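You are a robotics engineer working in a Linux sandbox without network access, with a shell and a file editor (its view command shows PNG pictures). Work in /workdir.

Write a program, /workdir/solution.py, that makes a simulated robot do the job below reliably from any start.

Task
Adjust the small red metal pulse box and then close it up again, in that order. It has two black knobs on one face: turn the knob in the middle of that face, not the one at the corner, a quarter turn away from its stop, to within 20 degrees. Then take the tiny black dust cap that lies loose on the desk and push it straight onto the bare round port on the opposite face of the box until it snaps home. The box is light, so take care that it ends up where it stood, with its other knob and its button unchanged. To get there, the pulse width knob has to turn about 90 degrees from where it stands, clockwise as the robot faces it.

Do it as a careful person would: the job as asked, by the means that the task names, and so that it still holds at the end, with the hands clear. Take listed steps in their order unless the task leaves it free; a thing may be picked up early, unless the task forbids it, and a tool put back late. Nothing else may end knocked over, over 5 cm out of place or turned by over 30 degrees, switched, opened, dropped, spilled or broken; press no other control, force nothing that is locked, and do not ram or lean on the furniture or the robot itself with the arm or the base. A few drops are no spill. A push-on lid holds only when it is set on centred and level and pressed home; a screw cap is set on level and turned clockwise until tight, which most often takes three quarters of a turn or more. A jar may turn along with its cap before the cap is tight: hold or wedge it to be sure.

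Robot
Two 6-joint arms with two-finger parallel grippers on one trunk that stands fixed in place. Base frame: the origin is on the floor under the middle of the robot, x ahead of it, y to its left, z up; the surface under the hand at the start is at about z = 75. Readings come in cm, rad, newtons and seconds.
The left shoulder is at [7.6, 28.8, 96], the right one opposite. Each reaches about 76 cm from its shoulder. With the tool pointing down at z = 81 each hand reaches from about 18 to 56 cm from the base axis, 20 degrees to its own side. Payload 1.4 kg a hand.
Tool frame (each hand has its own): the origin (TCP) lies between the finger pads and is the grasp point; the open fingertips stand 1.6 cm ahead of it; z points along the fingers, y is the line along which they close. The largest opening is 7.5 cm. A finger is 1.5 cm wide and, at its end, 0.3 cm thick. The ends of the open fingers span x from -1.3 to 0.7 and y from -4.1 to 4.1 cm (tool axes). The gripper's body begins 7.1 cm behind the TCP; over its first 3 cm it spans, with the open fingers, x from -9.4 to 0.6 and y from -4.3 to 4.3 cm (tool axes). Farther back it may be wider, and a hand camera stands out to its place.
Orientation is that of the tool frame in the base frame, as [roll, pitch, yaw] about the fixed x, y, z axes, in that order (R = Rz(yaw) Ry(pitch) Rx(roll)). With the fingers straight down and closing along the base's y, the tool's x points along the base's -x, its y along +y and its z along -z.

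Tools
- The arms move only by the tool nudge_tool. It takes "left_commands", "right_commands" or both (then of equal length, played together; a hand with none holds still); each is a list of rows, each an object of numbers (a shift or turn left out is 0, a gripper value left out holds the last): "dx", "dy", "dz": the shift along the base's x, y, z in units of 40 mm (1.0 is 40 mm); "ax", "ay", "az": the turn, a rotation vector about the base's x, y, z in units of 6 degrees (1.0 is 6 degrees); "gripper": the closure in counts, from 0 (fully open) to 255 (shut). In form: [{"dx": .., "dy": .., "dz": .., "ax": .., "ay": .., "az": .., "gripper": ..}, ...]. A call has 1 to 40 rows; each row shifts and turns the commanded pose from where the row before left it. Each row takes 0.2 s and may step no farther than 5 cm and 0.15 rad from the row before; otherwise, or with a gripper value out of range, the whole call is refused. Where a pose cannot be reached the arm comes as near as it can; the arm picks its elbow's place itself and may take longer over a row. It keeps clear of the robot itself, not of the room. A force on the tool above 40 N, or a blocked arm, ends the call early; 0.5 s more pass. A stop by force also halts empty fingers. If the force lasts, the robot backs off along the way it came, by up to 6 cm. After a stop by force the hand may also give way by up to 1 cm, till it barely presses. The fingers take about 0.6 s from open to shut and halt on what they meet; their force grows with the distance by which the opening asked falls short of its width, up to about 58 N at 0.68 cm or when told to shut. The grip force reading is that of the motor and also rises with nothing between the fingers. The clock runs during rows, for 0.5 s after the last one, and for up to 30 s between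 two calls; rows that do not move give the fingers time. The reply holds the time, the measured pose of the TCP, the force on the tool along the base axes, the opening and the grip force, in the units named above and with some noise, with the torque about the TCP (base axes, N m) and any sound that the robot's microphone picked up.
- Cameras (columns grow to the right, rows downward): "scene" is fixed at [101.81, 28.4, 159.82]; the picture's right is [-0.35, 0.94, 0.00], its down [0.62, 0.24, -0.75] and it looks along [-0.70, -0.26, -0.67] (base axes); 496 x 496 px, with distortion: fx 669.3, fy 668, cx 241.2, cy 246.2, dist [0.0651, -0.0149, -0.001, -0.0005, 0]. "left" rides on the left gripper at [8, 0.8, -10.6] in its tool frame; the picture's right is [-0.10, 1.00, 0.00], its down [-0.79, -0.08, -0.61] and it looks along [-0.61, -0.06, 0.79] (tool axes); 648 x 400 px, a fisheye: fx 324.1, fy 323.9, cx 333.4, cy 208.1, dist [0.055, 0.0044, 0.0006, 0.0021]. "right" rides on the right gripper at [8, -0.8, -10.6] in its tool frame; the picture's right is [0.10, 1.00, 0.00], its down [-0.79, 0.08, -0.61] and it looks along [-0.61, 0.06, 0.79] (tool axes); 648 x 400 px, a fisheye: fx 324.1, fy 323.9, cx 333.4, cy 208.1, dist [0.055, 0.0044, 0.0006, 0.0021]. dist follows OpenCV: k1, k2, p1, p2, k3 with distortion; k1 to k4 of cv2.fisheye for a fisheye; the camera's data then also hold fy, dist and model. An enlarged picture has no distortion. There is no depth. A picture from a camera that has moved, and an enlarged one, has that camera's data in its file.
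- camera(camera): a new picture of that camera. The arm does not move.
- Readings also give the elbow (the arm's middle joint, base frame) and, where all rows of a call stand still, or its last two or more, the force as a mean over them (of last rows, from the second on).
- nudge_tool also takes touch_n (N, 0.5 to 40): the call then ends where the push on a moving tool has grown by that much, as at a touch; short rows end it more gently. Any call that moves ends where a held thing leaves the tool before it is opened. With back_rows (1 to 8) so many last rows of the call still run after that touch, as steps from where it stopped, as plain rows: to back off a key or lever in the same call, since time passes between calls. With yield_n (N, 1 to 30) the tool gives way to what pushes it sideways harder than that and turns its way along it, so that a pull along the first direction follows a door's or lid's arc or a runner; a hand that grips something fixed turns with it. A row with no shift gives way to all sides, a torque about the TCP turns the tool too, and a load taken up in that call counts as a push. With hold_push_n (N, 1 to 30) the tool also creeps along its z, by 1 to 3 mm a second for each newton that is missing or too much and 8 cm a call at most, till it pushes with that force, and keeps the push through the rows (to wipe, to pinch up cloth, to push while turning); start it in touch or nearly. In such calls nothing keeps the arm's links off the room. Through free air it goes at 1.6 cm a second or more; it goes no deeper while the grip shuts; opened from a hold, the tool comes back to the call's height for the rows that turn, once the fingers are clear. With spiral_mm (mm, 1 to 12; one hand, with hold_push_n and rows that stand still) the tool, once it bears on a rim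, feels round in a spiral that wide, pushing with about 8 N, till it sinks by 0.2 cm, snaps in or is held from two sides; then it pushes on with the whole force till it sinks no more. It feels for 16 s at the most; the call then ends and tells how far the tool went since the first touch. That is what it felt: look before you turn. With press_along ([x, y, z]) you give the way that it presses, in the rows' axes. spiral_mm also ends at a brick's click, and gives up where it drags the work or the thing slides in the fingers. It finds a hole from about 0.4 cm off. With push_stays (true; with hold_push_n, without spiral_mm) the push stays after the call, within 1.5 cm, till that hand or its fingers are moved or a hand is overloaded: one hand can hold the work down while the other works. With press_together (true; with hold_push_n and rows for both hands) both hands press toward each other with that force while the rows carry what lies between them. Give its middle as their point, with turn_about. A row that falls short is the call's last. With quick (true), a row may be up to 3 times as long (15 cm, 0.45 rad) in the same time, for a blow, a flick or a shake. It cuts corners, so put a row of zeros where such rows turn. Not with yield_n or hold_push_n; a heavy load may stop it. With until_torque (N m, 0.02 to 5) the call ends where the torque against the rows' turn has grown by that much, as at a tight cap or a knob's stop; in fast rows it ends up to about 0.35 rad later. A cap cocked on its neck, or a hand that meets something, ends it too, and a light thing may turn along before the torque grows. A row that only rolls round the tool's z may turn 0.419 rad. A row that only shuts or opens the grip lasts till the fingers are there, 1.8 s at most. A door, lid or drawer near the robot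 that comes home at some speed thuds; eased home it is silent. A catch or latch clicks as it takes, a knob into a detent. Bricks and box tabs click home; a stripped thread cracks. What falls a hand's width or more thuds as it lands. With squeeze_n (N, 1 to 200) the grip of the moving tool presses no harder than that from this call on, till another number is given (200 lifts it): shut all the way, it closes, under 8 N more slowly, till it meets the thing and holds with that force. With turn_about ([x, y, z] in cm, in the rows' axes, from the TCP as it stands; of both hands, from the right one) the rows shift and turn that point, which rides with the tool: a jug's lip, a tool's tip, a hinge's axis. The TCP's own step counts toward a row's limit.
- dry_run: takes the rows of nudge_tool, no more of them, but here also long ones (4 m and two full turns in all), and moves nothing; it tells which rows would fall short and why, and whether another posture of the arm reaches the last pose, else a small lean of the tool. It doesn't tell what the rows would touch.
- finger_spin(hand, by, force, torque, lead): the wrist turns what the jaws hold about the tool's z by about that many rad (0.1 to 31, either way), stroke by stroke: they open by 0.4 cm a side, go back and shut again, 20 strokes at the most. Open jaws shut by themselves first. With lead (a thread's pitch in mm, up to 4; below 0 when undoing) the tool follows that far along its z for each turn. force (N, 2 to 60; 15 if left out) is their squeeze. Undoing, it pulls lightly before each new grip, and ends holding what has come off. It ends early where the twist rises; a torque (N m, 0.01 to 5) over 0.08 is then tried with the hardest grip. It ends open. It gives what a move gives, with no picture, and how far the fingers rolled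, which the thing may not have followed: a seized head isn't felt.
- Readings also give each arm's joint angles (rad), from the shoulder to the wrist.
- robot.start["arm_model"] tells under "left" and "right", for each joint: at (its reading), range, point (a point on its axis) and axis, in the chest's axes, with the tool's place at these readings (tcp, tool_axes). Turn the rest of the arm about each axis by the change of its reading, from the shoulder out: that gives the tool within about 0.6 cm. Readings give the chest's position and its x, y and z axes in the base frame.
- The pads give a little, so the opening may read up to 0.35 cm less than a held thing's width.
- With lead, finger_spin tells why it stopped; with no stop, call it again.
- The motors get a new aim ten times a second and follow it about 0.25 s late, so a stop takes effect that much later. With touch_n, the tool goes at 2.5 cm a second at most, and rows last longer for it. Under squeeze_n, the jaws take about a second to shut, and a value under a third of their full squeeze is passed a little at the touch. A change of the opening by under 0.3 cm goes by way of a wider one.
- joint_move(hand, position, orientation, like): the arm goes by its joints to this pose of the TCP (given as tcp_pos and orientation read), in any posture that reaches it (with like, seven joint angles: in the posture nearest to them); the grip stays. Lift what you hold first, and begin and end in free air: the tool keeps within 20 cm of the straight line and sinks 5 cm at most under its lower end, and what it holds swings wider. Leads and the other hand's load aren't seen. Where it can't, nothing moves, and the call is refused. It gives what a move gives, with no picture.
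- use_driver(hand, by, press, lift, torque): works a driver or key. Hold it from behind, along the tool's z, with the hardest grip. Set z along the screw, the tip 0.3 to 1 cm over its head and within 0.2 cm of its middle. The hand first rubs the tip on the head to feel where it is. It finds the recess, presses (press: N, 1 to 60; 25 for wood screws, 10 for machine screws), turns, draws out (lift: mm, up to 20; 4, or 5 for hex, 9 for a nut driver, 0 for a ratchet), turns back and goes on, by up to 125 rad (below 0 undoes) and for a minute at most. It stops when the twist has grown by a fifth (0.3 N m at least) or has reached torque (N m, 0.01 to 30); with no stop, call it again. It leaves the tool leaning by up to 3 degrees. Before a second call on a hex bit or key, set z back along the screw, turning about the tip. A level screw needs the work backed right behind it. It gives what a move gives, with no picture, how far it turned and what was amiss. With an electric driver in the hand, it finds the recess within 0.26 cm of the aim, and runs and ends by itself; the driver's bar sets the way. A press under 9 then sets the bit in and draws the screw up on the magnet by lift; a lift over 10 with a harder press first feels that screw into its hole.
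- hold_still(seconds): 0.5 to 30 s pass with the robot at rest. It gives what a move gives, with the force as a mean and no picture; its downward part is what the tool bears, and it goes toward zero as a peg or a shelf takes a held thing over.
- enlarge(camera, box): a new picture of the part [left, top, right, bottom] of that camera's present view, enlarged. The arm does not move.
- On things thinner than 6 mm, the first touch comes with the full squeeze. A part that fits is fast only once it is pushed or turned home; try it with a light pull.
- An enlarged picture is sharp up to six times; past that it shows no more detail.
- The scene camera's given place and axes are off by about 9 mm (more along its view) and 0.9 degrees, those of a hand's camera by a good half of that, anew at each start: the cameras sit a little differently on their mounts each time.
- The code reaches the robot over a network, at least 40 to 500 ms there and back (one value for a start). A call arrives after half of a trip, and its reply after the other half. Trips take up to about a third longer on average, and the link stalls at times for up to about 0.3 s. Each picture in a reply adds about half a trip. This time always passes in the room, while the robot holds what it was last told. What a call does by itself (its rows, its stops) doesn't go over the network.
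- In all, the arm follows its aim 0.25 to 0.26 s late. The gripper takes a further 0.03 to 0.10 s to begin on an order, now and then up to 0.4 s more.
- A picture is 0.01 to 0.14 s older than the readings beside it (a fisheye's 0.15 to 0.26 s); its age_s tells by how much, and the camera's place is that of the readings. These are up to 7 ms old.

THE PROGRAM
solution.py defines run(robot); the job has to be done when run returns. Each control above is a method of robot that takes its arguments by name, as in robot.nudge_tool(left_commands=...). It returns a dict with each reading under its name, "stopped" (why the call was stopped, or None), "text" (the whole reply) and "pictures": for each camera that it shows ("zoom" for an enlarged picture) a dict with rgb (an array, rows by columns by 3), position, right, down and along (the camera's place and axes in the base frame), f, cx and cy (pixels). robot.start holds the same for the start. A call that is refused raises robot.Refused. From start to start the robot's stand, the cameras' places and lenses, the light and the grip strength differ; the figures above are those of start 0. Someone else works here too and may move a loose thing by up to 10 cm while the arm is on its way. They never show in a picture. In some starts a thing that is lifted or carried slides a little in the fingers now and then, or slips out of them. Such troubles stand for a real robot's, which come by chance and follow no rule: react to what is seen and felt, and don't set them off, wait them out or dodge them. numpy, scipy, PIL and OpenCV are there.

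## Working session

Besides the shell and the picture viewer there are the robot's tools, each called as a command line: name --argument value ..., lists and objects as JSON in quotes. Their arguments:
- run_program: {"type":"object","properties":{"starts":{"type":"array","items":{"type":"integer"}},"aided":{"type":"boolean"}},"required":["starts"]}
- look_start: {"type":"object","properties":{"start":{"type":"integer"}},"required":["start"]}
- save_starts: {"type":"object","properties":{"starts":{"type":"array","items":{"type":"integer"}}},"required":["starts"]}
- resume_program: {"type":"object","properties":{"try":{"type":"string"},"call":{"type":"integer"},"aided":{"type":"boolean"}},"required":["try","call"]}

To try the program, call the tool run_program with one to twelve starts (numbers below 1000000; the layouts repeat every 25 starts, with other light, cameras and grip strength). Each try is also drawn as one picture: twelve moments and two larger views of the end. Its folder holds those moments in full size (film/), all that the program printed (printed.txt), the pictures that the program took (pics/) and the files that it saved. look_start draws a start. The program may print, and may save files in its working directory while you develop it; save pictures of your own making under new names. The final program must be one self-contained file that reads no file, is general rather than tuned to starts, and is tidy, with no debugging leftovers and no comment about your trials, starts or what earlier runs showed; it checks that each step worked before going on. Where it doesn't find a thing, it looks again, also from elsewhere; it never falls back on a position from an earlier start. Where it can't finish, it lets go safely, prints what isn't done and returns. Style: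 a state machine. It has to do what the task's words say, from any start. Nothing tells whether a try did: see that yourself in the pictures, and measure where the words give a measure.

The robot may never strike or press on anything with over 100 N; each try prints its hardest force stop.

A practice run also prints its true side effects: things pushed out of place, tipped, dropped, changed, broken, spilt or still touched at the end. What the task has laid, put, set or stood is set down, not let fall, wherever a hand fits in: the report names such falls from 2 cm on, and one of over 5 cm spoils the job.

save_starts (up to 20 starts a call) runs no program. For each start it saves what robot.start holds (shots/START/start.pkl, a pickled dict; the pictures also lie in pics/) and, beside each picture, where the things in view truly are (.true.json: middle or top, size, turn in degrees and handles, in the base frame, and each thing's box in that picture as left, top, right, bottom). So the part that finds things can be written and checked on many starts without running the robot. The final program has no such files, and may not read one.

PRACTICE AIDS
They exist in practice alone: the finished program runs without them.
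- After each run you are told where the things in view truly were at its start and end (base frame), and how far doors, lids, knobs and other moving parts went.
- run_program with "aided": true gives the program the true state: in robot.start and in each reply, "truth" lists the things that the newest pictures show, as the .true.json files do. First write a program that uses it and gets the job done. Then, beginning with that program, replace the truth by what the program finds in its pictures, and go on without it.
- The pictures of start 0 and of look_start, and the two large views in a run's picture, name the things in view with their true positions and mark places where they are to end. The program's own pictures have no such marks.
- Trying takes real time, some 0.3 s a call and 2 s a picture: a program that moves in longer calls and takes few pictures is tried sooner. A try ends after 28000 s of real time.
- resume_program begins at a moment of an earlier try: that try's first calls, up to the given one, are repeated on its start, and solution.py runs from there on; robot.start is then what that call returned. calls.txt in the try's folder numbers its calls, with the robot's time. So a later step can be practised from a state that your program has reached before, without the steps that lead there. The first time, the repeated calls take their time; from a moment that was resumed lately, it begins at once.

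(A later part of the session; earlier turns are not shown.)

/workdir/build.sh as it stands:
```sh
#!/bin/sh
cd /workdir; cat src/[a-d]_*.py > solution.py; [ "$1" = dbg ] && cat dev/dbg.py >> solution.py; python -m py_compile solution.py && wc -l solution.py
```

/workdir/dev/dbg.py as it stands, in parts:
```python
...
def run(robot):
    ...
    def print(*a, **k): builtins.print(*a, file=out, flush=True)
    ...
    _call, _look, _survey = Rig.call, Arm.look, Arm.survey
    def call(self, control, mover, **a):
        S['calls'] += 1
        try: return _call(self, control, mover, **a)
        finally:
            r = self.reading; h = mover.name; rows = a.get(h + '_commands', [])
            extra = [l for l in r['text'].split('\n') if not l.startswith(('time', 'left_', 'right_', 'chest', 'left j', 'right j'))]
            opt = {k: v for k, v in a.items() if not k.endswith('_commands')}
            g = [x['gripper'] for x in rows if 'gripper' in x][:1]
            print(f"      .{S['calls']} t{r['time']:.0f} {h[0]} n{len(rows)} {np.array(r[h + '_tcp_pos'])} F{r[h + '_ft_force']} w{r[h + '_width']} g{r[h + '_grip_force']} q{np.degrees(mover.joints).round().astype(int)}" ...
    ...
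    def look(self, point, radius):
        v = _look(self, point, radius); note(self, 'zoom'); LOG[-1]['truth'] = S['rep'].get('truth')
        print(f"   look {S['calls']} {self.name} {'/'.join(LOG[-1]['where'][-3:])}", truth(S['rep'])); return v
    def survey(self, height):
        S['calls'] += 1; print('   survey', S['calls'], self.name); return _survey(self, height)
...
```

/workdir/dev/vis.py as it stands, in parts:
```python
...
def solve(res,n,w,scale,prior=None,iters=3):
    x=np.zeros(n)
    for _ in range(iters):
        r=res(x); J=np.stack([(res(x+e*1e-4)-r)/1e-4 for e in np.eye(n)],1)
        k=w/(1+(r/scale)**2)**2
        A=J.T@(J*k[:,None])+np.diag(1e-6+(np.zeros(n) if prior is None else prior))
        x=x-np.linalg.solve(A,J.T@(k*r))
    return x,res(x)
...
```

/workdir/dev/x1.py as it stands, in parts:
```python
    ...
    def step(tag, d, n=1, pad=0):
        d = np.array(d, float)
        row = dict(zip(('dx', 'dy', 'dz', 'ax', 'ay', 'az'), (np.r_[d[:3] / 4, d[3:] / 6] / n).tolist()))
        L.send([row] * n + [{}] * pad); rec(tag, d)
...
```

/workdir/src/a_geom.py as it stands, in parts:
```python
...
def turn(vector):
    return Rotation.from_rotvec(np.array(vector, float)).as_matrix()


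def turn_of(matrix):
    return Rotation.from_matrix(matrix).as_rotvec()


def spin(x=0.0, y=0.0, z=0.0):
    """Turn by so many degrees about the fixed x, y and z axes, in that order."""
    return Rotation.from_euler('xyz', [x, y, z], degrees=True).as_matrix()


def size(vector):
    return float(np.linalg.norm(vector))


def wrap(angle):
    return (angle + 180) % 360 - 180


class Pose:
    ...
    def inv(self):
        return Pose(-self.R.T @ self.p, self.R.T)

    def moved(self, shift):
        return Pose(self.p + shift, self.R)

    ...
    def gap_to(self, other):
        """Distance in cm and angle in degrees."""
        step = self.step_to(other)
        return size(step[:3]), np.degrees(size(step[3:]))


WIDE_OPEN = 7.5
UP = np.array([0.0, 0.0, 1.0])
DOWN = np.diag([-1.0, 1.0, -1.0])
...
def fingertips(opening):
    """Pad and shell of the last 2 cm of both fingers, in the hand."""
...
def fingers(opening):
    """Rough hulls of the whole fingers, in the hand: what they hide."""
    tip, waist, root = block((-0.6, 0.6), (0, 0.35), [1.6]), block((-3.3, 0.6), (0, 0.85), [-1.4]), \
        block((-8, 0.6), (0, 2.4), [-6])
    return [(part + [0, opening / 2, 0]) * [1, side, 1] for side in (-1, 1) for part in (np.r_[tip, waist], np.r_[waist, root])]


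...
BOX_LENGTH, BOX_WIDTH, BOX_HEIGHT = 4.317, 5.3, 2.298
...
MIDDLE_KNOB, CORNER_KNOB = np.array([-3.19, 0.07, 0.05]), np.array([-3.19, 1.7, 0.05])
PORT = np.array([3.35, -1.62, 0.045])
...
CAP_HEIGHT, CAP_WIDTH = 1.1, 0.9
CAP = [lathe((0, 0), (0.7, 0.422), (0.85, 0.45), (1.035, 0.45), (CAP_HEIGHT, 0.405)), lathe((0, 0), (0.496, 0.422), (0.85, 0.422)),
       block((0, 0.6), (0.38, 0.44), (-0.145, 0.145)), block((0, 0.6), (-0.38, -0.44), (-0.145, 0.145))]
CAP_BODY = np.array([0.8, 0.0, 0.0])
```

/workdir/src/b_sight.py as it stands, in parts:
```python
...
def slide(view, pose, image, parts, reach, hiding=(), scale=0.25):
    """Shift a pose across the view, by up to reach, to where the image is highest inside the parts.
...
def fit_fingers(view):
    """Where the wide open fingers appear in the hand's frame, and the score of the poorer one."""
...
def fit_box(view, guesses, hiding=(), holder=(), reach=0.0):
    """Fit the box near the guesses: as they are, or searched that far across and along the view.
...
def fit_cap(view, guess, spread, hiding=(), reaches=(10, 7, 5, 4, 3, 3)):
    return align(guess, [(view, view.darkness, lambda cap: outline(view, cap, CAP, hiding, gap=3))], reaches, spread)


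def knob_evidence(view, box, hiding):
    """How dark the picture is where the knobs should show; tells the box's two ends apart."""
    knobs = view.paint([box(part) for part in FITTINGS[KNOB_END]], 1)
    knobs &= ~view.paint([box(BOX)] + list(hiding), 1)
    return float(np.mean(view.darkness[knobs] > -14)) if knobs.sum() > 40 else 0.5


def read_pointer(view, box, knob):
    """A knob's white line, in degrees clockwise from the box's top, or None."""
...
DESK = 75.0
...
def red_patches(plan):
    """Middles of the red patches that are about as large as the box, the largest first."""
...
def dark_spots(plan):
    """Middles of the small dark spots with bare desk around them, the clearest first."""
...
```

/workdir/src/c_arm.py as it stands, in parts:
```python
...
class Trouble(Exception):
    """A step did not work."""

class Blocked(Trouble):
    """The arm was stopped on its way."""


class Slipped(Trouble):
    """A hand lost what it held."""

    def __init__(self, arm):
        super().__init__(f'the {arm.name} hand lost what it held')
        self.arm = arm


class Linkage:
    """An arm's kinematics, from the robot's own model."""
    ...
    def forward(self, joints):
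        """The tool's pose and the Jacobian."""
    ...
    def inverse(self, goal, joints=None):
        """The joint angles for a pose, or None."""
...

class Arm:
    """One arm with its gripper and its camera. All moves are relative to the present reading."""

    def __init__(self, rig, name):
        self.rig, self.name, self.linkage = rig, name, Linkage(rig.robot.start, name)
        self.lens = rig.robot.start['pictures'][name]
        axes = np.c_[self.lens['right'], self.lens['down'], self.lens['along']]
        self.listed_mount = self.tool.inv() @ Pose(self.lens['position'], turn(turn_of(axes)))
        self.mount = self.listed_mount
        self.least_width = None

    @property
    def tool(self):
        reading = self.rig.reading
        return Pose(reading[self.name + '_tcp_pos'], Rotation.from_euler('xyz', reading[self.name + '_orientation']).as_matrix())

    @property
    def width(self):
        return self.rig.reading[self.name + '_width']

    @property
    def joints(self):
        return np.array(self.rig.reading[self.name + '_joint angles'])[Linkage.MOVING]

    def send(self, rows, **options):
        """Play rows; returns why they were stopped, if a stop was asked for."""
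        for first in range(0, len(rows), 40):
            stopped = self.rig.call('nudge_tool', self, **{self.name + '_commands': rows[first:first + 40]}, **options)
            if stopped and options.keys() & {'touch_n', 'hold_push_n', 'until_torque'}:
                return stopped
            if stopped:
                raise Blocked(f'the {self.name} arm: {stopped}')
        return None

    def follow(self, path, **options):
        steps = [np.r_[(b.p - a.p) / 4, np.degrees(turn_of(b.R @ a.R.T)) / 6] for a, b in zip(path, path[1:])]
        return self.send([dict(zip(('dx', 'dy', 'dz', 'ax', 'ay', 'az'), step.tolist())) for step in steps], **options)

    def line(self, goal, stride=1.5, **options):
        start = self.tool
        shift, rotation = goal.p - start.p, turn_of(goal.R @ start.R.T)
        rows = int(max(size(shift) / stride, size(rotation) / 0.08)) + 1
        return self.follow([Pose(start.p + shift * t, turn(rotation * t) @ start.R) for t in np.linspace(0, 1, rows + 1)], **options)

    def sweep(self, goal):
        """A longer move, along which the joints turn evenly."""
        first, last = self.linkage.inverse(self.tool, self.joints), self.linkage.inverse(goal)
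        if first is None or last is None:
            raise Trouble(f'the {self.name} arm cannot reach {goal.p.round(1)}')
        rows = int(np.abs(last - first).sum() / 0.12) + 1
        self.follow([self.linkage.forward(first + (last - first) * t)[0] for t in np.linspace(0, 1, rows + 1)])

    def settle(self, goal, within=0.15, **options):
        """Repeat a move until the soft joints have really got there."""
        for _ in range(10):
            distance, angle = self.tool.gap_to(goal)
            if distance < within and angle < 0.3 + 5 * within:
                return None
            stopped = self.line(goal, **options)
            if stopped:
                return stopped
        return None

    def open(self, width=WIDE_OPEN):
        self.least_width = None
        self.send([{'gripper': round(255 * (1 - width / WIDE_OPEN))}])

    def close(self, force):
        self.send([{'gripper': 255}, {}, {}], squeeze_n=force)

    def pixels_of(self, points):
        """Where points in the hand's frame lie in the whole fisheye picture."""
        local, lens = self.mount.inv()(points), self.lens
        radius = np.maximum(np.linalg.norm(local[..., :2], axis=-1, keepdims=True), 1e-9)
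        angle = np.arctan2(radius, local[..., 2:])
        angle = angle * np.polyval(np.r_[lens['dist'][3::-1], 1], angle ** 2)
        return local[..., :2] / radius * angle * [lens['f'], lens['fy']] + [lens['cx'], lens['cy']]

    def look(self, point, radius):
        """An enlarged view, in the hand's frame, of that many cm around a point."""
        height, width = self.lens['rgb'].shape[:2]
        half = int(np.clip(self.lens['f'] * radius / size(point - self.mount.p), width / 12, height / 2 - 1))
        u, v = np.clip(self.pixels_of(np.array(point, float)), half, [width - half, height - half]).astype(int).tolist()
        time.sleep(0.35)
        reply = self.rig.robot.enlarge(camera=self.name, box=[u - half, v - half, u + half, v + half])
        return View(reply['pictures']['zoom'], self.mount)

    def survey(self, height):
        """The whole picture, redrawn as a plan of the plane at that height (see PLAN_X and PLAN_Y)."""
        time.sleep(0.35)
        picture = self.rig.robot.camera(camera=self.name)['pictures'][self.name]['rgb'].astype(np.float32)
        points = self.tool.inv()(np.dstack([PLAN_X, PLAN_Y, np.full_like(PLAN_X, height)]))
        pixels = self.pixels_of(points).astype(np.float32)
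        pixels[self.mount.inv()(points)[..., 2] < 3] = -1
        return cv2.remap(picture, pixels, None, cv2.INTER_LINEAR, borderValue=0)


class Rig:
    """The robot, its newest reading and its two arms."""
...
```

View /workdir/v/a.png

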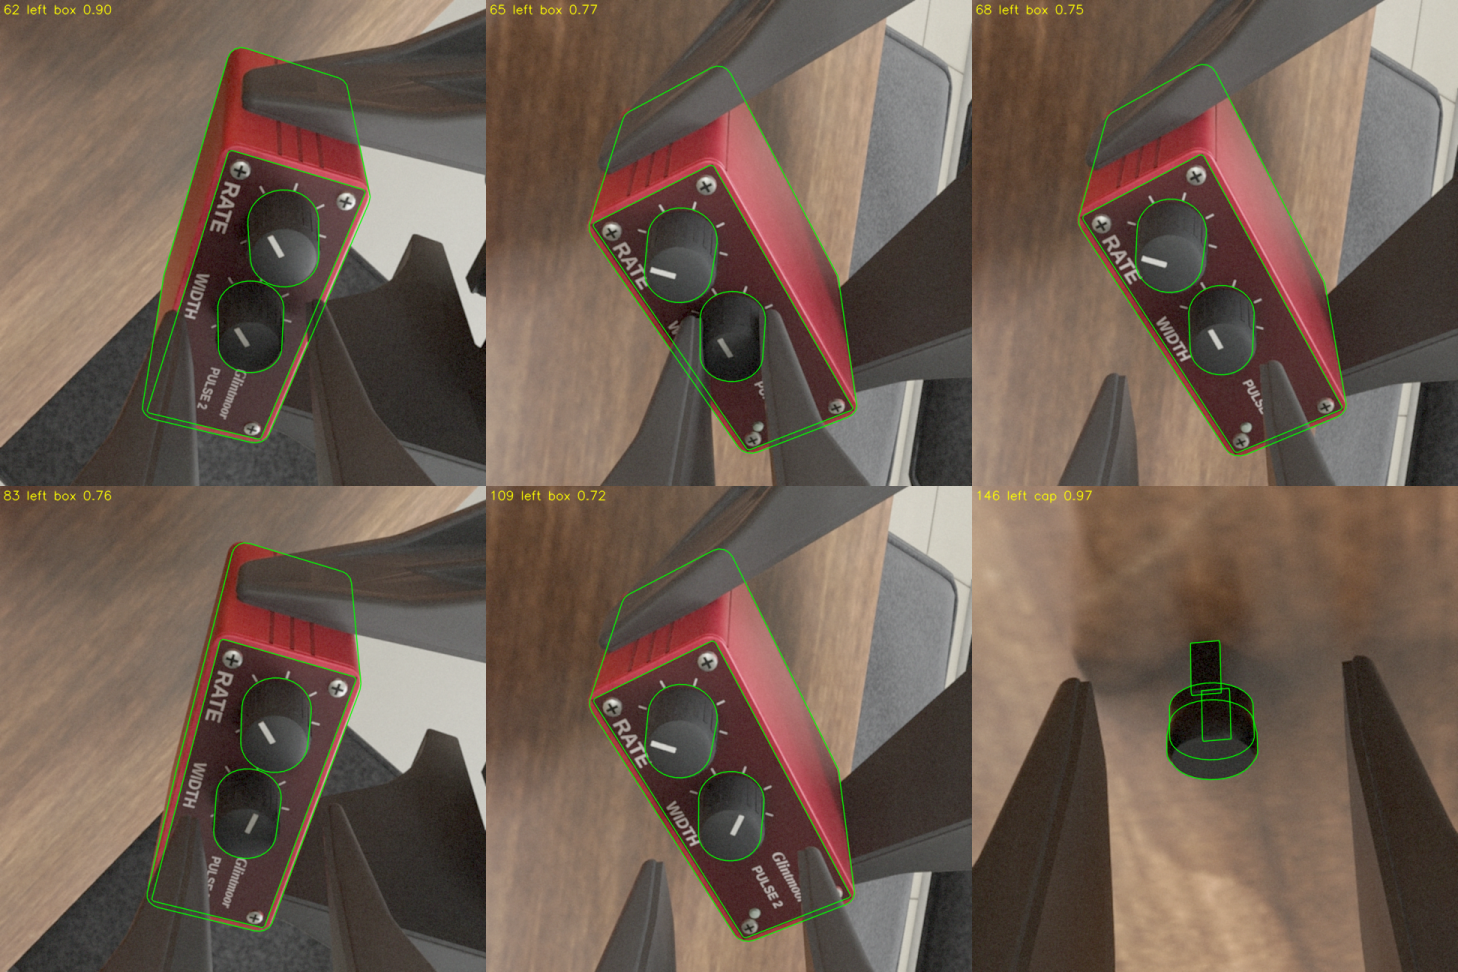

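```bash
cd /workdir && cp -r src src_v1 && python - <<'E'
s=open('src/c_arm.py').read()
a=s.index('class Arm:'); b=s.index('    def pixels_of')
s=s[:a]+'''class Arm:
    """One arm with its gripper and its camera. All moves are relative to the present reading."""
    FRICTION = np.array([3.3, 12, 6, 5, 5.5, 5]) / 1000     # rad that a joint's command must lead by to move it

    def __init__(self, rig, name):
        self.rig, self.name, self.linkage = rig, name, Linkage(rig.robot.start, name)
        self.lens = rig.robot.start['pictures'][name]
        axes = np.c_[self.lens['right'], self.lens['down'], self.lens['along']]
        self.listed_mount = self.tool.inv() @ Pose(self.lens['position'], turn(turn_of(axes)))
        self.mount = self.listed_mount
        self.lead = np.zeros(6)
        self.least_width = None

    @property
    def tool(self):
        reading = self.rig.reading
        return Pose(reading[self.name + '_tcp_pos'], Rotation.from_euler('xyz', reading[self.name + '_orientation']).as_matrix())

    @property
    def width(self):
        return self.rig.reading[self.name + '_width']

    @property
    def joints(self):
        read = np.array(self.rig.reading[self.name + '_joint angles'])[Linkage.MOVING]
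        exact = self.linkage.inverse(self.tool, read)
        return read if exact is None else exact

    def joints_at(self, goal):
        joints = self.linkage.inverse(goal)
        if self.linkage.leeway(goal) < 0:
            raise Trouble(f'the {self.name} arm cannot reach {goal.p.round(1)}')
        return joints

    def send(self, rows, **options):
        """Play rows; tells whether a touch that was asked for ended them."""
        for first in range(0, len(rows), 40):
            stopped = self.rig.call(self, {self.name + '_commands': rows[first:first + 40], **options})
            if stopped and 'touch_n' in options:
                return True
            if stopped:
                raise Trouble(f'the {self.name} arm was {stopped}')
        return False

    def drive(self, path, **options):
        """Go through a list of joint angles, leading each joint by its friction."""
        start = last = self.joints
        lead, poses = self.lead, [self.linkage.forward(start + self.lead)[0]]
        moving = np.abs(np.array(path) - start).max(0) > 0.002
        for joints in np.where(moving, path, start):
            lead = np.where(np.abs(joints - last) > 1e-4, np.sign(joints - last) * self.FRICTION, lead)
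            poses.append(self.linkage.forward(joints + lead)[0])
            last = joints
        steps = [np.r_[(b.p - a.p) / 4, np.degrees(turn_of(b.R @ a.R.T)) / 6] for a, b in zip(poses, poses[1:])]
        self.lead = np.zeros(6)
        touched = self.send([dict(zip(('dx', 'dy', 'dz', 'ax', 'ay', 'az'), step.tolist())) for step in steps], **options)
        if not touched:
            short = np.where(np.abs(last - start) < 0.05, last - self.joints, 0)
            self.lead = np.clip(lead + short, -self.FRICTION, self.FRICTION)
        return touched

    def line(self, goal, stride=1.0, **options):
        start = self.tool
        shift, rotation = goal.p - start.p, turn_of(goal.R @ start.R.T)
        rows = int(max(size(shift) / stride, size(rotation) / 0.07)) + 2
        return self.drive([self.joints_at(Pose(start.p + shift * t, turn(rotation * t) @ start.R))
                           for t in np.linspace(0, 1, rows + 1)[1:]], **options)

    def sweep(self, goal):
        """A longer move, along which the joints turn evenly."""
        first, last = self.joints, self.joints_at(goal)
        self.drive(np.linspace(first, last, int(np.abs(last - first).sum() / 0.11) + 3)[1:])
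        if self.tool.gap_to(goal)[0] > 3:
            raise Trouble(f'the {self.name} arm stopped short of {goal.p.round(1)}')

    def guide(self, point, miss, way, advance):
        """Move a point of the hand: along a way with the whole arm, across it with the wrist alone.

        The wrist's short levers give much finer steps than the shoulder and the elbow do.
        Point, miss and way are in the hand's frame.
        """
        joints = self.joints
        tool, jacobian = self.linkage.forward(joints)
        across = np.eye(3) - np.outer(way, way)
        levers = across @ tool.R.T @ (jacobian[:3] + np.cross(jacobian[3:].T, tool.R @ point).T)
        pair = max(([3, 5], [4, 5]), key=lambda two: size(np.cross(*levers[:, two].T)))
        change = np.linalg.solve(jacobian, np.r_[tool.R @ way * advance, 0, 0, 0])
        change[pair] += np.linalg.lstsq(levers[:, pair], across @ miss, rcond=None)[0]
        self.drive(np.linspace(joints, joints + change, int(max(np.abs(change).max() / 0.04, abs(advance) / 0.4)) + 3)[1:])

    def open(self, width=WIDE_OPEN):
        self.least_width = None
        self.send([{'gripper': round(255 * (1 - width / WIDE_OPEN))}, {}])

    def close(self, force):
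        self.send([{'gripper': 255}, {}, {}], squeeze_n=force)

'''+s[b:]
s=s.replace('''class Blocked(Trouble):
    """The arm was stopped on its way."""


class Slipped(Trouble):
    """A hand lost what it held."""

    def __init__(self, arm):
        super().__init__(f'the {arm.name} hand lost what it held')
        self.arm = arm


''','')
a=s.index('    def call(self')
s=s[:a]+'''    def call(self, mover, arguments):
        """One call of nudge_tool; returns why it was stopped, if it was."""
        try:
            self.reading = self.robot.nudge_tool(**arguments)
        except self.robot.Refused as refusal:
            raise Trouble(f'the {mover.name} arm refused: {refusal}') from None
        for arm in (self.right, self.left):
            if arm.least_width is not None and arm.width < arm.least_width:
                arm.least_width = None
                raise Trouble(f'the {arm.name} hand lost what it held')
        return self.reading['stopped']

    def heard(self, sound):
        return any(line.startswith('heard') and sound in line for line in self.reading['text'].splitlines())
'''
open('src/c_arm.py','w').write(s)
d=open('dev/dbg.py').read()
d=d.replace("def call(self, control, mover, **a):","def call(self, mover, a):").replace("_call(self, control, mover, **a)","_call(self, mover, a)")
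open('dev/dbg.py','w').write(d)
E
cat > src/d_job.py <<'E'


# ---------------------------------------------------------------- the job

BOX_GRASP = Pose([-0.3, 0, 0.8], DOWN)                                   # the right tool in the box's frame
FACING_KNOBS = np.array([[0, 0, 1], [1, 0, 0], [0, 1, 0]], float)        # the left tool's axes in the box's frame
STANDING = np.array([[0, 1, 0], [0, 0, 1], [1, 0, 0]], float)            # a cap on its legs, in the base frame
FINGERTIP = np.array([0.0, 0.0, 1.6])
AHEAD = np.array([0.0, 0.0, 1.0])
STAGE_HEIGHT, STAGE_TILT = 3.9, 35
QUARTER_TURN, STROKE = 90, 47
SEATED = 0.76                                                            # how far the cap goes over the port
GOOD_FIT = 0.64
MOST_SETBACKS = 14


def at_knob(roll, back=0.0):
    """The left tool on the middle knob, or drawn back from it, in the box's frame."""
    return Pose(MIDDLE_KNOB, FACING_KNOBS @ spin(z=roll)) @ Pose([-0.12, 0, -1.05 - back])


def upright(cap):
    """The cap's frame in the hand, rolled so that its z lies along the fingers' closing line."""
    along = cap.R[:, 0]
    across = np.cross([0, 1, 0], along)
    across /= size(across)
    return Pose(cap.p, np.c_[along, across, np.cross(along, across)])


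class Job:
    """The state machine. Each state is a method that checks its own work and returns the next state."""

    def __init__(self, robot):
        self.rig = Rig(robot)
        self.left, self.right = self.rig.left, self.rig.right
        self.box = None          # where the box stands on the desk, by the right arm's readings
        self.home = None         # where it belongs
        self.held_box = None     # the box in the right hand
        self.skew = Pose()       # takes the right arm's readings to the left arm's
        self.cap = None          # where the cap is on the desk, by the left arm's readings
        self.held_cap = None     # the cap in the left hand
        self.left_at_box = False
        self.knob_goal = None
        self.knob_turned = self.cap_on = False
        self.box_home = True

    def run(self):
        state, setbacks = self.choose, 0
        while state:
            try:
                state = state()
            except Trouble as trouble:
                print(f'Setback: {trouble}.')
                setbacks += 1
                state = self.regroup if setbacks <= MOST_SETBACKS else self.give_up

    def choose(self):
        if self.knob_turned and self.cap_on and self.box_home:
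            return self.finish
        if self.box is None:
            return self.find_box
        if self.knob_turned and self.box_home and self.held_cap is None:
            return self.find_cap
        return self.take_box

    def regroup(self):
        """After a setback: the left hand clear of the box, and the box on the desk."""
        if self.left.least_width is None:
            self.held_cap = None
        self.leave_box()
        if self.right.least_width is not None:
            return self.put_box
        self.right.open()
        self.rise(self.right, 10)
        self.box = self.held_box = None
        return self.choose

    def give_up(self):
        print('Giving up.')

    def finish(self):
        print('The knob is turned, the cap is on and the box is in its place.')

    # ---- looking

    def calibrate(self, arm):
        """Correct the camera's listed place by where it sees its own fingertips."""
        if arm.mount is not arm.listed_mount:
            return
        arm.open()
        start = arm.tool
        for shift in ((0, 0, 0), (-3, 0, 1), (0, 2, 2), (0, -2, 2), (-5, 3, 4), (3, 0, 4)):
            if any(shift):
                arm.line(start.moved(shift))
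            offset, score = fit_fingers(arm.look([0, 0, 1], 6))
            if score > 0.7:
                arm.mount = offset.inv() @ arm.listed_mount
                return
        raise Trouble(f'the {arm.name} camera does not show its fingertips clearly')

    def see_box(self, arm, guess, radius, holder=()):
        """The box in that hand's frame, found near a guess, and the view that shows it."""
        view, hiding = arm.look(guess.p, radius), fingers(arm.width)
        box, score = fit_box(view, [guess], hiding, holder)
        if score < 0.75:
            ray = (guess.p - arm.mount.p) / size(guess.p - arm.mount.p)
            guesses = [Pose(guess.p, turn(ray * angle) @ guess.R) for angle in (0, -0.17, 0.17)]
            box, score = max((box, score), fit_box(view, guesses, hiding, holder, radius / 2), key=lambda fit: fit[1])
        if score < GOOD_FIT:
            raise Trouble(f'the {arm.name} camera does not show the box clearly')
        return box, view

    def see_standing_box(self, radius=4.8):
        self.box = self.right.tool @ self.see_box(self.right, self.right.tool.inv() @ self.box, radius)[0]

    def see_held_box(self):
        self.held_box = self.see_box(self.right, self.held_box, 4.8)[0]

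    def presented_box(self):
        """The box in the left hand's frame, by the readings."""
        return self.left.tool.inv() @ self.skew @ self.right.tool @ self.held_box

    def see_presented_box(self, radius=4.2):
        holder = [self.held_box.inv()(part) for part in fingers(BOX_WIDTH)]
        box, view = self.see_box(self.left, self.presented_box(), radius, holder)
        self.skew = self.left.tool @ box @ (self.right.tool @ self.held_box).inv()
        return view

    # ---- moving

    def rise(self, arm, height):
        if arm.tool.p[2] < DESK + height - 1:
            arm.line(arm.tool.moved((DESK + height - arm.tool.p[2]) * UP))

    def park_left(self):
        self.left.sweep(Pose([33, self.box.p[1] + 25, DESK + 13], DOWN))

    def leave_box(self):
        if self.left_at_box:
            if self.held_cap is None and self.left.width < 1.5:
                self.left.open(1.9)
            self.left.line(self.left.tool @ Pose(-5 * AHEAD), 0.7)
            self.left_at_box = False
            self.park_left()

    def line_up(self, goal, within):
        """Bring the left tool to a pose in the box's frame, well clear of the box, looking after each move."""
        for _ in range(6):
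            self.left.line(self.left.tool @ self.presented_box() @ goal)
            view = self.see_presented_box()
            distance, angle = (self.presented_box() @ goal).gap_to(Pose())
            if distance < within and angle < 3:
                return view
        raise Trouble('the left hand does not settle in front of the box')

    # ---- the box

    def find_box(self):
        right = self.right
        for viewpoint in (None, [34, -12, DESK + 20], [42, -4, DESK + 20], [42, -20, DESK + 20]):
            if viewpoint:
                right.sweep(Pose(viewpoint, DOWN))
            for xy in red_patches(right.survey(DESK + 2))[:3]:
                to_hand = right.tool.inv()
                guesses = [to_hand @ Pose([*xy, DESK + BOX_HEIGHT / 2], spin(z=yaw)) for yaw in range(0, 180, 15)]
                view, hiding = right.look(guesses[0].p, 7), fingers(right.width)
                box, score = fit_box(view, guesses, hiding, reach=3)
                box = max(box, box @ Pose(R=spin(z=180)), key=lambda way: knob_evidence(view, way, hiding))
                box, score = max((box, score), fit_box(view, [box], hiding), key=lambda fit: fit[1])
                if score > 0.6:
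                    self.box = right.tool @ box
                    return self.choose
        raise Trouble('the box was not found')

    def take_box(self):
        right = self.right
        if self.held_cap is None:
            self.park_left()
        right.sweep(Pose(self.box.p + 7 * UP, self.box.R @ DOWN))
        self.calibrate(right)
        self.see_standing_box(6)
        right.line(self.box @ BOX_GRASP.moved(2.8 * UP))
        self.see_standing_box()
        for _ in range(4):
            right.line(self.box @ BOX_GRASP, 0.6, touch_n=12)
            self.see_standing_box()
            if (np.abs((self.box.inv() @ right.tool).p - BOX_GRASP.p) < [0.45, 0.45, 0.25]).all():
                break
        else:
            raise Trouble('the right hand does not get round the box')
        if self.box_home:
            self.home = self.box
        self.held_box = right.tool.inv() @ self.box
        right.close(200)
        if abs(right.width - BOX_WIDTH) > 0.4:
            raise Trouble('the box is not in the fingers')
        right.least_width = BOX_WIDTH - 0.8
        self.box_home = False
        right.line(right.tool.moved(2.4 * UP), 0.6)
        if not self.knob_turned:
            return self.present_knobs
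        return self.put_box if self.held_cap is None else self.present_port

    def present(self, attitudes, works):
        """Hold the box over its place, turned so that both arms have the most joint travel to spare."""
        def leeway(box):
            return min([self.right.linkage.leeway(box @ self.held_box.inv())] +
                       [self.left.linkage.leeway(box @ tool) for tool in works])

        self.check_grip()
        stage = max((Pose(self.home.p + STAGE_HEIGHT * UP, attitude) for attitude in attitudes), key=leeway)
        self.right.sweep(stage @ self.held_box.inv())
        self.check_grip()

    def check_grip(self):
        self.see_held_box()
        if self.held_box.inv().p[2] > 1.7:
            raise Trouble('the box slid down in the fingers')

    def put_box(self):
        right = self.right
        self.leave_box()
        right.sweep(self.home.moved(2.6 * UP) @ self.held_box.inv())
        self.see_held_box()
        right.line(self.home.moved(0.8 * UP) @ self.held_box.inv())
        if not right.line(self.home.moved(-1.2 * UP) @ self.held_box.inv(), 0.3, touch_n=5):
            print('no touch')
        self.box = right.tool @ self.held_box
        right.open()
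        self.held_box = None
        self.see_standing_box()
        distance, angle = self.box.gap_to(self.home)
        print('put', distance, angle)
        self.box_home = distance < 1 and angle < 6
        self.rise(right, 8)
        return self.choose

    # ---- the knob

    def present_knobs(self):
        self.calibrate(self.left)
        self.present([spin(roll, STAGE_TILT, yaw) for yaw in (-70, -60, -50) for roll in (-10, -5, 0)],
                     [at_knob(-STROKE / 2), at_knob(STROKE / 2), at_knob(0, 6)])
        self.left.open(1.9)
        self.left_at_box = True
        self.left.sweep(self.left.tool @ self.presented_box() @ at_knob(0, 6))
        self.see_presented_box(6.5)
        return self.read_knob

    def read_knob(self):
        view = self.line_up(at_knob(-STROKE / 2, 1.6), 0.45)
        pointer = read_pointer(view, self.presented_box(), MIDDLE_KNOB)
        print('pointer', pointer, read_pointer(view, self.presented_box(), CORNER_KNOB))
        if pointer is None:
            raise Trouble("the knob's line cannot be read")
        if self.knob_goal is None:
            self.knob_goal = pointer + QUARTER_TURN
        self.missing = wrap(self.knob_goal - pointer)
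        self.knob_turned = abs(self.missing) < 8
        return self.put_box if self.knob_turned else self.turn_knob

    def turn_knob(self):
        """One stroke; a short one keeps the fingers clear of the corner knob."""
        left, stroke = self.left, np.clip(self.missing, -STROKE, STROKE)
        if stroke < 0:
            self.line_up(at_knob(-stroke / 2, 1.6), 0.45)
        for _ in range(8):
            miss = (self.presented_box() @ at_knob(-STROKE / 2)).p
            print('knob miss', miss)
            centred = size(miss[:2]) < 0.2
            if centred and abs(miss[2]) < 0.25:
                break
            left.guide(FINGERTIP, miss, AHEAD, min(miss[2], 0.9) if size(miss[:2]) < 0.3 and abs(miss[2]) > 0.2 else 0)
            self.see_presented_box()
        else:
            raise Trouble('the fingers do not get round the knob')
        left.close(15)
        if not 0.7 < left.width < 1.2:
            raise Trouble('the knob is not in the fingers')
        start, pivot = left.tool, Pose([self.presented_box()(MIDDLE_KNOB)[0], 0, 0])
        left.drive([left.joints_at(start @ pivot @ Pose(R=spin(z=angle)) @ pivot.inv()) for angle in np.linspace(0, stroke, 16)[1:]])
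        left.open(1.9)
        left.line(left.tool @ Pose(-1.8 * AHEAD), 0.5)
        return self.read_knob

    # ---- the cap

    def see_cap(self, guesses, radius):
        left = self.left
        view, hiding = left.look(guesses[0](CAP_BODY), radius), fingers(left.width)
        dark, fits = np.clip(view.darkness, -22, -10), []
        for guess in guesses:
            for share in (-0.08, 0, 0.08):
                seed, _ = slide(view, guess.moved(share * (view.camera.p - guess.p)), dark, CAP, radius / 2, hiding=hiding)
                fits.append(fit_cap(view, seed, (1, 1, 1, 20, 3, 3), hiding))
        cap, score = max(fits, key=lambda fit: fit[1])
        return left.tool @ cap if score > 0.65 else None

    def track_cap(self, radius):
        self.cap = self.see_cap([self.left.tool.inv() @ self.cap], radius)
        if self.cap is None:
            raise Trouble('the cap is no longer where it was')

    def find_cap(self):
        left = self.left
        self.rise(left, 8)
        left.open()
        left.sweep(Pose([34, self.home.p[1] + 18, DESK + 16], DOWN))
        for xy in dark_spots(left.survey(DESK + 0.6))[:4]:
            self.cap = self.see_cap([left.tool.inv() @ Pose([*xy, DESK], spin(z=yaw) @ STANDING) for yaw in range(0, 180, 30)], 3)
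            if self.cap:
                return self.take_cap
        raise Trouble('the cap was not found')

    def take_cap(self):
        left, lean = self.left, 20

        def grasp(above):
            tilt = np.cross(UP, self.cap.R[:, 0])
            return Pose(self.cap([0.66 + above, 0, 0]), turn(tilt) @ spin(y=-lean) @ DOWN) @ Pose(-FINGERTIP)

        left.open(2.4)
        left.sweep(grasp(4))
        self.track_cap(4)
        left.line(grasp(1.3))
        for _ in range(12):
            self.track_cap(2.4)
            cap = left.tool.inv() @ self.cap
            miss, way = cap([0.66, 0, 0]) - FINGERTIP, -cap.R[:, 0]
            ahead = miss @ way
            aside = miss - ahead * way
            print('cap miss', round(ahead, 2), aside)
            if abs(ahead) < 0.13 and abs(aside[1]) < 0.12 and size(aside) < 0.25:
                break
            if size(aside) > 0.5:
                left.line(grasp(max(ahead, 0.8)))
            else:
                left.guide(FINGERTIP, aside, way, 0.8 * ahead if abs(ahead) > 0.1 else 0)
        else:
            raise Trouble('the fingers do not get round the cap')
        self.held_cap = cap.moved([0, -cap(CAP_BODY)[1], 0])
        left.close(30)
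        if not 0.55 < left.width < 1.05:
            raise Trouble('the cap is not in the fingers')
        left.least_width = 0.4
        left.line(left.tool.moved(1.5 * UP), 0.5)
        self.see_held_cap()
        return self.choose

    def see_held_cap(self):
        view = self.left.look(self.held_cap.p, 2.4)
        self.held_cap, score = fit_cap(view, self.held_cap, (0.1, 0.1, 0.1, 20, 5, 5), fingertips(CAP_WIDTH))

    def at_port(self, gap, roll=8):
        """The left tool with the cap that far before the port, in the box's frame."""
        return Pose(PORT + [gap, 0, 0], spin(roll)) @ upright(self.held_cap).inv()

    def present_port(self):
        self.present([spin(roll, -STAGE_TILT, yaw) for yaw in range(90, 141, 10) for roll in (-10, 0, 10)],
                     [self.at_port(-1), self.at_port(6)])
        self.rise(self.left, 8)
        self.left_at_box = True
        self.left.sweep(self.left.tool @ self.presented_box() @ self.at_port(6))
        self.see_presented_box(6.5)
        self.line_up(self.at_port(2.5), 0.8)
        return self.push_cap

    def push_cap(self):
        """Ease the cap onto the port in small steps, centring it after each."""
        left = self.left
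        self.see_held_cap()
        self.line_up(self.at_port(1.1), 0.4)
        for _ in range(40):
            box = self.presented_box()
            gap, *aside = box.inv()(self.held_cap.p) - PORT
            print('port', round(gap, 2), np.array(aside), self.right.tool.p)
            if gap < 0 and size(aside) > 0.27 or gap < -SEATED - 0.15:
                break
            allowed = 0.07 + 0.3 * max(gap - 0.1, 0) if gap > -0.1 else 0.12
            advance = max(0.15, gap / 2.5) if size(aside) < allowed else 0
            left.guide(self.held_cap.p, -box.R[:, 1:] @ np.where(np.abs(aside) > 0.03, aside, 0), -box.R[:, 0], advance)
            if self.rig.heard('snap'):
                return self.let_go_of_cap
            self.see_presented_box()
        left.line(left.tool @ Pose(box.R[:, 0] * (1 - gap)), 0.4)
        self.pushes = getattr(self, 'pushes', 0) + 1
        if self.pushes % 4 == 0:
            raise Trouble('the cap did not snap home')
        return self.push_cap

    def let_go_of_cap(self):
        left = self.left
        self.see_presented_box()
        print('seated', self.presented_box().inv()(self.held_cap.p) - PORT)
        seated = self.presented_box().inv() @ self.held_cap
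        left.open(1.9)
        self.held_cap = None
        left.line(left.tool @ Pose(self.presented_box().R[:, 0] * 1.5), 0.5)
        view = self.see_presented_box()
        cap, score = fit_cap(view, self.presented_box() @ seated, (0.1, 0.1, 0.1, 20, 5, 5), fingers(left.width))
        print('cap on port', self.presented_box().inv() @ cap, score)
        self.cap_on = True
        return self.put_box


def run(robot):
    Job(robot).run()
E
./build.sh dbg
```

```text
1031 solution.py
```

run_program --starts '[4,0,6]' --aided true

```text
start 4: the program ran to its end; ended at 371 s after 197 calls; force stops 0; side effects: none; picture: runs/018_start4/film.png
truly, at the start (base frame, cm): pulse width knob middle [35.8, -13.0, 76.2], turned to 0.0 degrees (shut 0.0, open 270.0); pulse box fibre port middle [41.3, -14.8, 76.2], turned 90.0 degrees; green plug middle [44.0, 0.9, 75.3], turned -143.0 degrees; gate transformer board middle [37.9, -5.7, 76.4], turned -5.0 degrees; transformer wire middle [42.6, -3.5, 75.3]; transformer wire middle [42.8, -3.6, 75.3]; driver dust cap middle [46.0, -3.8, 75.8], turned -89.0 degrees; pulse rate knob middle [35.9, -11.4, 76.2], turned to 0.0 degrees (shut 0.0, open 270.0); pulse box dust cap middle [52.0, 5.0, 75.5], turned 180.0 degrees; driver board middle [49.5, -4.0, 76.0], turned 1.0 degrees; red pulse box middle [38.5, -13.1, 76.1], turned 0.0 degrees; 4A gate lead plug middle [54.8, -4.7, 75.3], turned 160.0 degrees; 3A gate lead plug middle [55.3, -6.0, 75.3], turned 137.0 degrees; 2A gate lead plug middle [57.3, -6.3, 75.3], turned -38.0 degrees; 1A gate lead plug middle [57.1, -8.0, 75.3], turned 155.0 degrees; audio jack plug middle [57.9, -8.5, 76.0], turned -5.0 degrees
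truly, at the end (base frame, cm): pulse width knob middle [35.2, -13.0, 76.2], turned to 90.1 degrees (shut 0.0, open 270.0); pulse box fibre port middle [40.7, -14.7, 76.2], turned 90.0 degrees; red pulse box middle [37.9, -13.1, 76.1], turned 0.0 degrees; pulse rate knob middle [35.2, -11.4, 76.2], turned to 0.0 degrees (shut 0.0, open 270.0); pulse box dust cap middle [41.1, -14.7, 76.2], turned -90.0 degrees; gate transformer board middle [37.9, -5.7, 76.4], turned -5.0 degrees; transformer wire middle [42.6, -3.5, 75.3]; transformer wire middle [42.8, -3.6, 75.3]; driver dust cap middle [46.0, -3.8, 75.8], turned -89.0 degrees; driver board middle [49.5, -4.0, 76.0], turned 1.0 degrees; green plug middle [44.0, 0.9, 75.3], turned -143.0 degrees; 3A gate lead plug middle [55.3, -6.0, 75.3], turned 137.0 degrees; 4A gate lead plug middle [54.8, -4.7, 75.3], turned 160.0 degrees; 1A gate lead plug middle [57.1, -8.0, 75.3], turned 155.0 degrees; audio jack plug middle [57.9, -8.5, 76.0], turned -5.0 degrees; 2A gate lead plug middle [57.3, -6.3, 75.3], turned -38.0 degrees
truly, parts that move: pulse width knob turns from 0 (shut) to 270 (open) degrees: 0 at the start, 0 to 90.1 on the way, 90.1 at the end; pulse rate knob turns from 0 (shut) to 270 (open) degrees: 0 at the start, 0 to 0 on the way, 0 at the end; pulse box power button slides from 0 (shut) to 2 (open) mm: -0 at the start, -0 to -0 on the way, -0 at the end

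start 0: the program ran to its end; ended at 224 s after 127 calls; force stops 0; side effects: none; picture: runs/018_start0/film.png
truly, at the start (base frame, cm): pulse width knob middle [30.8, -8.0, 76.2], turned to 0.0 degrees (shut 0.0, open 270.0); pulse box fibre port middle [36.3, -9.8, 76.2], turned 90.0 degrees; green plug middle [39.0, 5.9, 75.3], turned -143.0 degrees; gate transformer board middle [32.9, -0.7, 76.4], turned -5.0 degrees; transformer wire middle [37.6, 1.5, 75.3]; transformer wire middle [37.8, 1.4, 75.3]; driver dust cap middle [41.0, 1.2, 75.8], turned -89.0 degrees; driver board middle [44.5, 1.0, 76.0], turned 1.0 degrees; pulse box dust cap middle [47.0, 10.0, 75.5], turned 180.0 degrees; red pulse box middle [33.5, -8.1, 76.1], turned 0.0 degrees; pulse rate knob middle [30.9, -6.4, 76.2], turned to 0.0 degrees (shut 0.0, open 270.0); 4A gate lead plug middle [49.8, 0.3, 75.3], turned 160.0 degrees; 3A gate lead plug middle [50.3, -1.0, 75.3], turned 137.0 degrees; 2A gate lead plug middle [52.3, -1.3, 75.3], turned -38.0 degrees; 1A gate lead plug middle [52.1, -3.0, 75.3], turned 155.0 degrees; audio jack plug middle [52.9, -3.5, 76.0], turned -5.0 degrees
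truly, at the end (base frame, cm): pulse width knob middle [30.4, -7.9, 76.2], turned to 90.3 degrees (shut 0.0, open 270.0); pulse box fibre port middle [35.9, -9.6, 76.2], turned 90.0 degrees; red pulse box middle [33.1, -8.0, 76.1], turned 0.0 degrees; pulse rate knob middle [30.4, -6.3, 76.2], turned to 0.0 degrees (shut 0.0, open 270.0); pulse box dust cap middle [36.3, -9.6, 76.2], turned -90.0 degrees; gate transformer board middle [32.9, -0.7, 76.4], turned -5.0 degrees; transformer wire middle [37.6, 1.5, 75.3]; transformer wire middle [37.8, 1.4, 75.3]; driver dust cap middle [41.0, 1.2, 75.8], turned -89.0 degrees; driver board middle [44.5, 1.0, 76.0], turned 1.0 degrees; green plug middle [39.0, 5.9, 75.3], turned -143.0 degrees; 3A gate lead plug middle [50.3, -1.0, 75.3], turned 137.0 degrees; 4A gate lead plug middle [49.8, 0.3, 75.3], turned 160.0 degrees; 1A gate lead plug middle [52.1, -3.0, 75.3], turned 155.0 degrees; audio jack plug middle [52.9, -3.5, 76.0], turned -5.0 degrees; 2A gate lead plug middle [52.3, -1.3, 75.3], turned -38.0 degrees
truly, parts that move: pulse width knob turns from 0 (shut) to 270 (open) degrees: 0 at the start, 0 to 90.3 on the way, 90.3 at the end; pulse rate knob turns from 0 (shut) to 270 (open) degrees: 0 at the start, 0 to 0 on the way, 0 at the end; pulse box power button slides from 0 (shut) to 2 (open) mm: -0 at the start, -0 to -0 on the way, -0 at the end

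start 6: the program ran to its end; ended at 308 s after 145 calls; force stops 0; side effects: none; picture: runs/018_start6/film.png
truly, at the start (base frame, cm): pulse width knob middle [30.8, -8.0, 76.2], turned to 0.0 degrees (shut 0.0, open 270.0); pulse box fibre port middle [36.3, -9.8, 76.2], turned 90.0 degrees; green plug middle [39.0, 5.9, 75.3], turned -143.0 degrees; gate transformer board middle [32.9, -0.7, 76.4], turned -5.0 degrees; transformer wire middle [37.6, 1.5, 75.3]; transformer wire middle [37.8, 1.4, 75.3]; driver dust cap middle [41.0, 1.2, 75.8], turned -89.0 degrees; pulse box dust cap middle [47.0, 10.0, 75.5], turned 180.0 degrees; driver board middle [44.5, 1.0, 76.0], turned 1.0 degrees; pulse rate knob middle [30.9, -6.4, 76.2], turned to 0.0 degrees (shut 0.0, open 270.0); red pulse box middle [33.5, -8.1, 76.1], turned 0.0 degrees; pulse box power button middle [36.0, -8.5, 76.2], slid to -0.0 (shut 0.0, open 0.2); number 4 gate lead middle [59.0, 2.7, 75.2]; driver power lead middle [59.2, 2.8, 75.2]; number 2 gate lead middle [59.1, 1.6, 75.3]; number 3 gate lead middle [59.6, 1.1, 75.3]
truly, at the end (base frame, cm): pulse width knob middle [30.9, -8.0, 76.2], turned to 90.2 degrees (shut 0.0, open 270.0); pulse box fibre port middle [36.4, -9.7, 76.2], turned 90.0 degrees; red pulse box middle [33.6, -8.0, 76.1], turned 0.0 degrees; pulse rate knob middle [30.9, -6.3, 76.2], turned to 0.0 degrees (shut 0.0, open 270.0); pulse box dust cap middle [36.8, -9.7, 76.2], turned -90.0 degrees; gate transformer board middle [32.9, -0.7, 76.4], turned -5.0 degrees; transformer wire middle [37.6, 1.5, 75.3]; transformer wire middle [37.8, 1.4, 75.3]; driver dust cap middle [41.0, 1.2, 75.8], turned -89.0 degrees; driver board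 middle [44.5, 1.0, 76.0], turned 1.0 degrees; green plug middle [39.0, 5.9, 75.3], turned -143.0 degrees; 3A gate lead plug middle [50.3, -1.0, 75.3], turned 137.0 degrees; 4A gate lead plug middle [49.8, 0.3, 75.3], turned 160.0 degrees; 1A gate lead plug middle [52.1, -3.0, 75.3], turned 155.0 degrees; audio jack plug middle [52.9, -3.5, 76.0], turned -5.0 degrees; 2A gate lead plug middle [52.3, -1.3, 75.3], turned -38.0 degrees
truly, parts that move: pulse width knob turns from 0 (shut) to 270 (open) degrees: 0 at the start, 0 to 90.2 on the way, 90.2 at the end; pulse rate knob turns from 0 (shut) to 270 (open) degrees: 0 at the start, 0 to 0 on the way, 0 at the end; pulse box power button slides from 0 (shut) to 2 (open) mm: -0 at the start, -0 to -0 on the way, -0 at the end; phase switch slides from 0 (shut) to 2 (open) mm: 0 at the start, 0 to 0 on the way, 0 at the end
```

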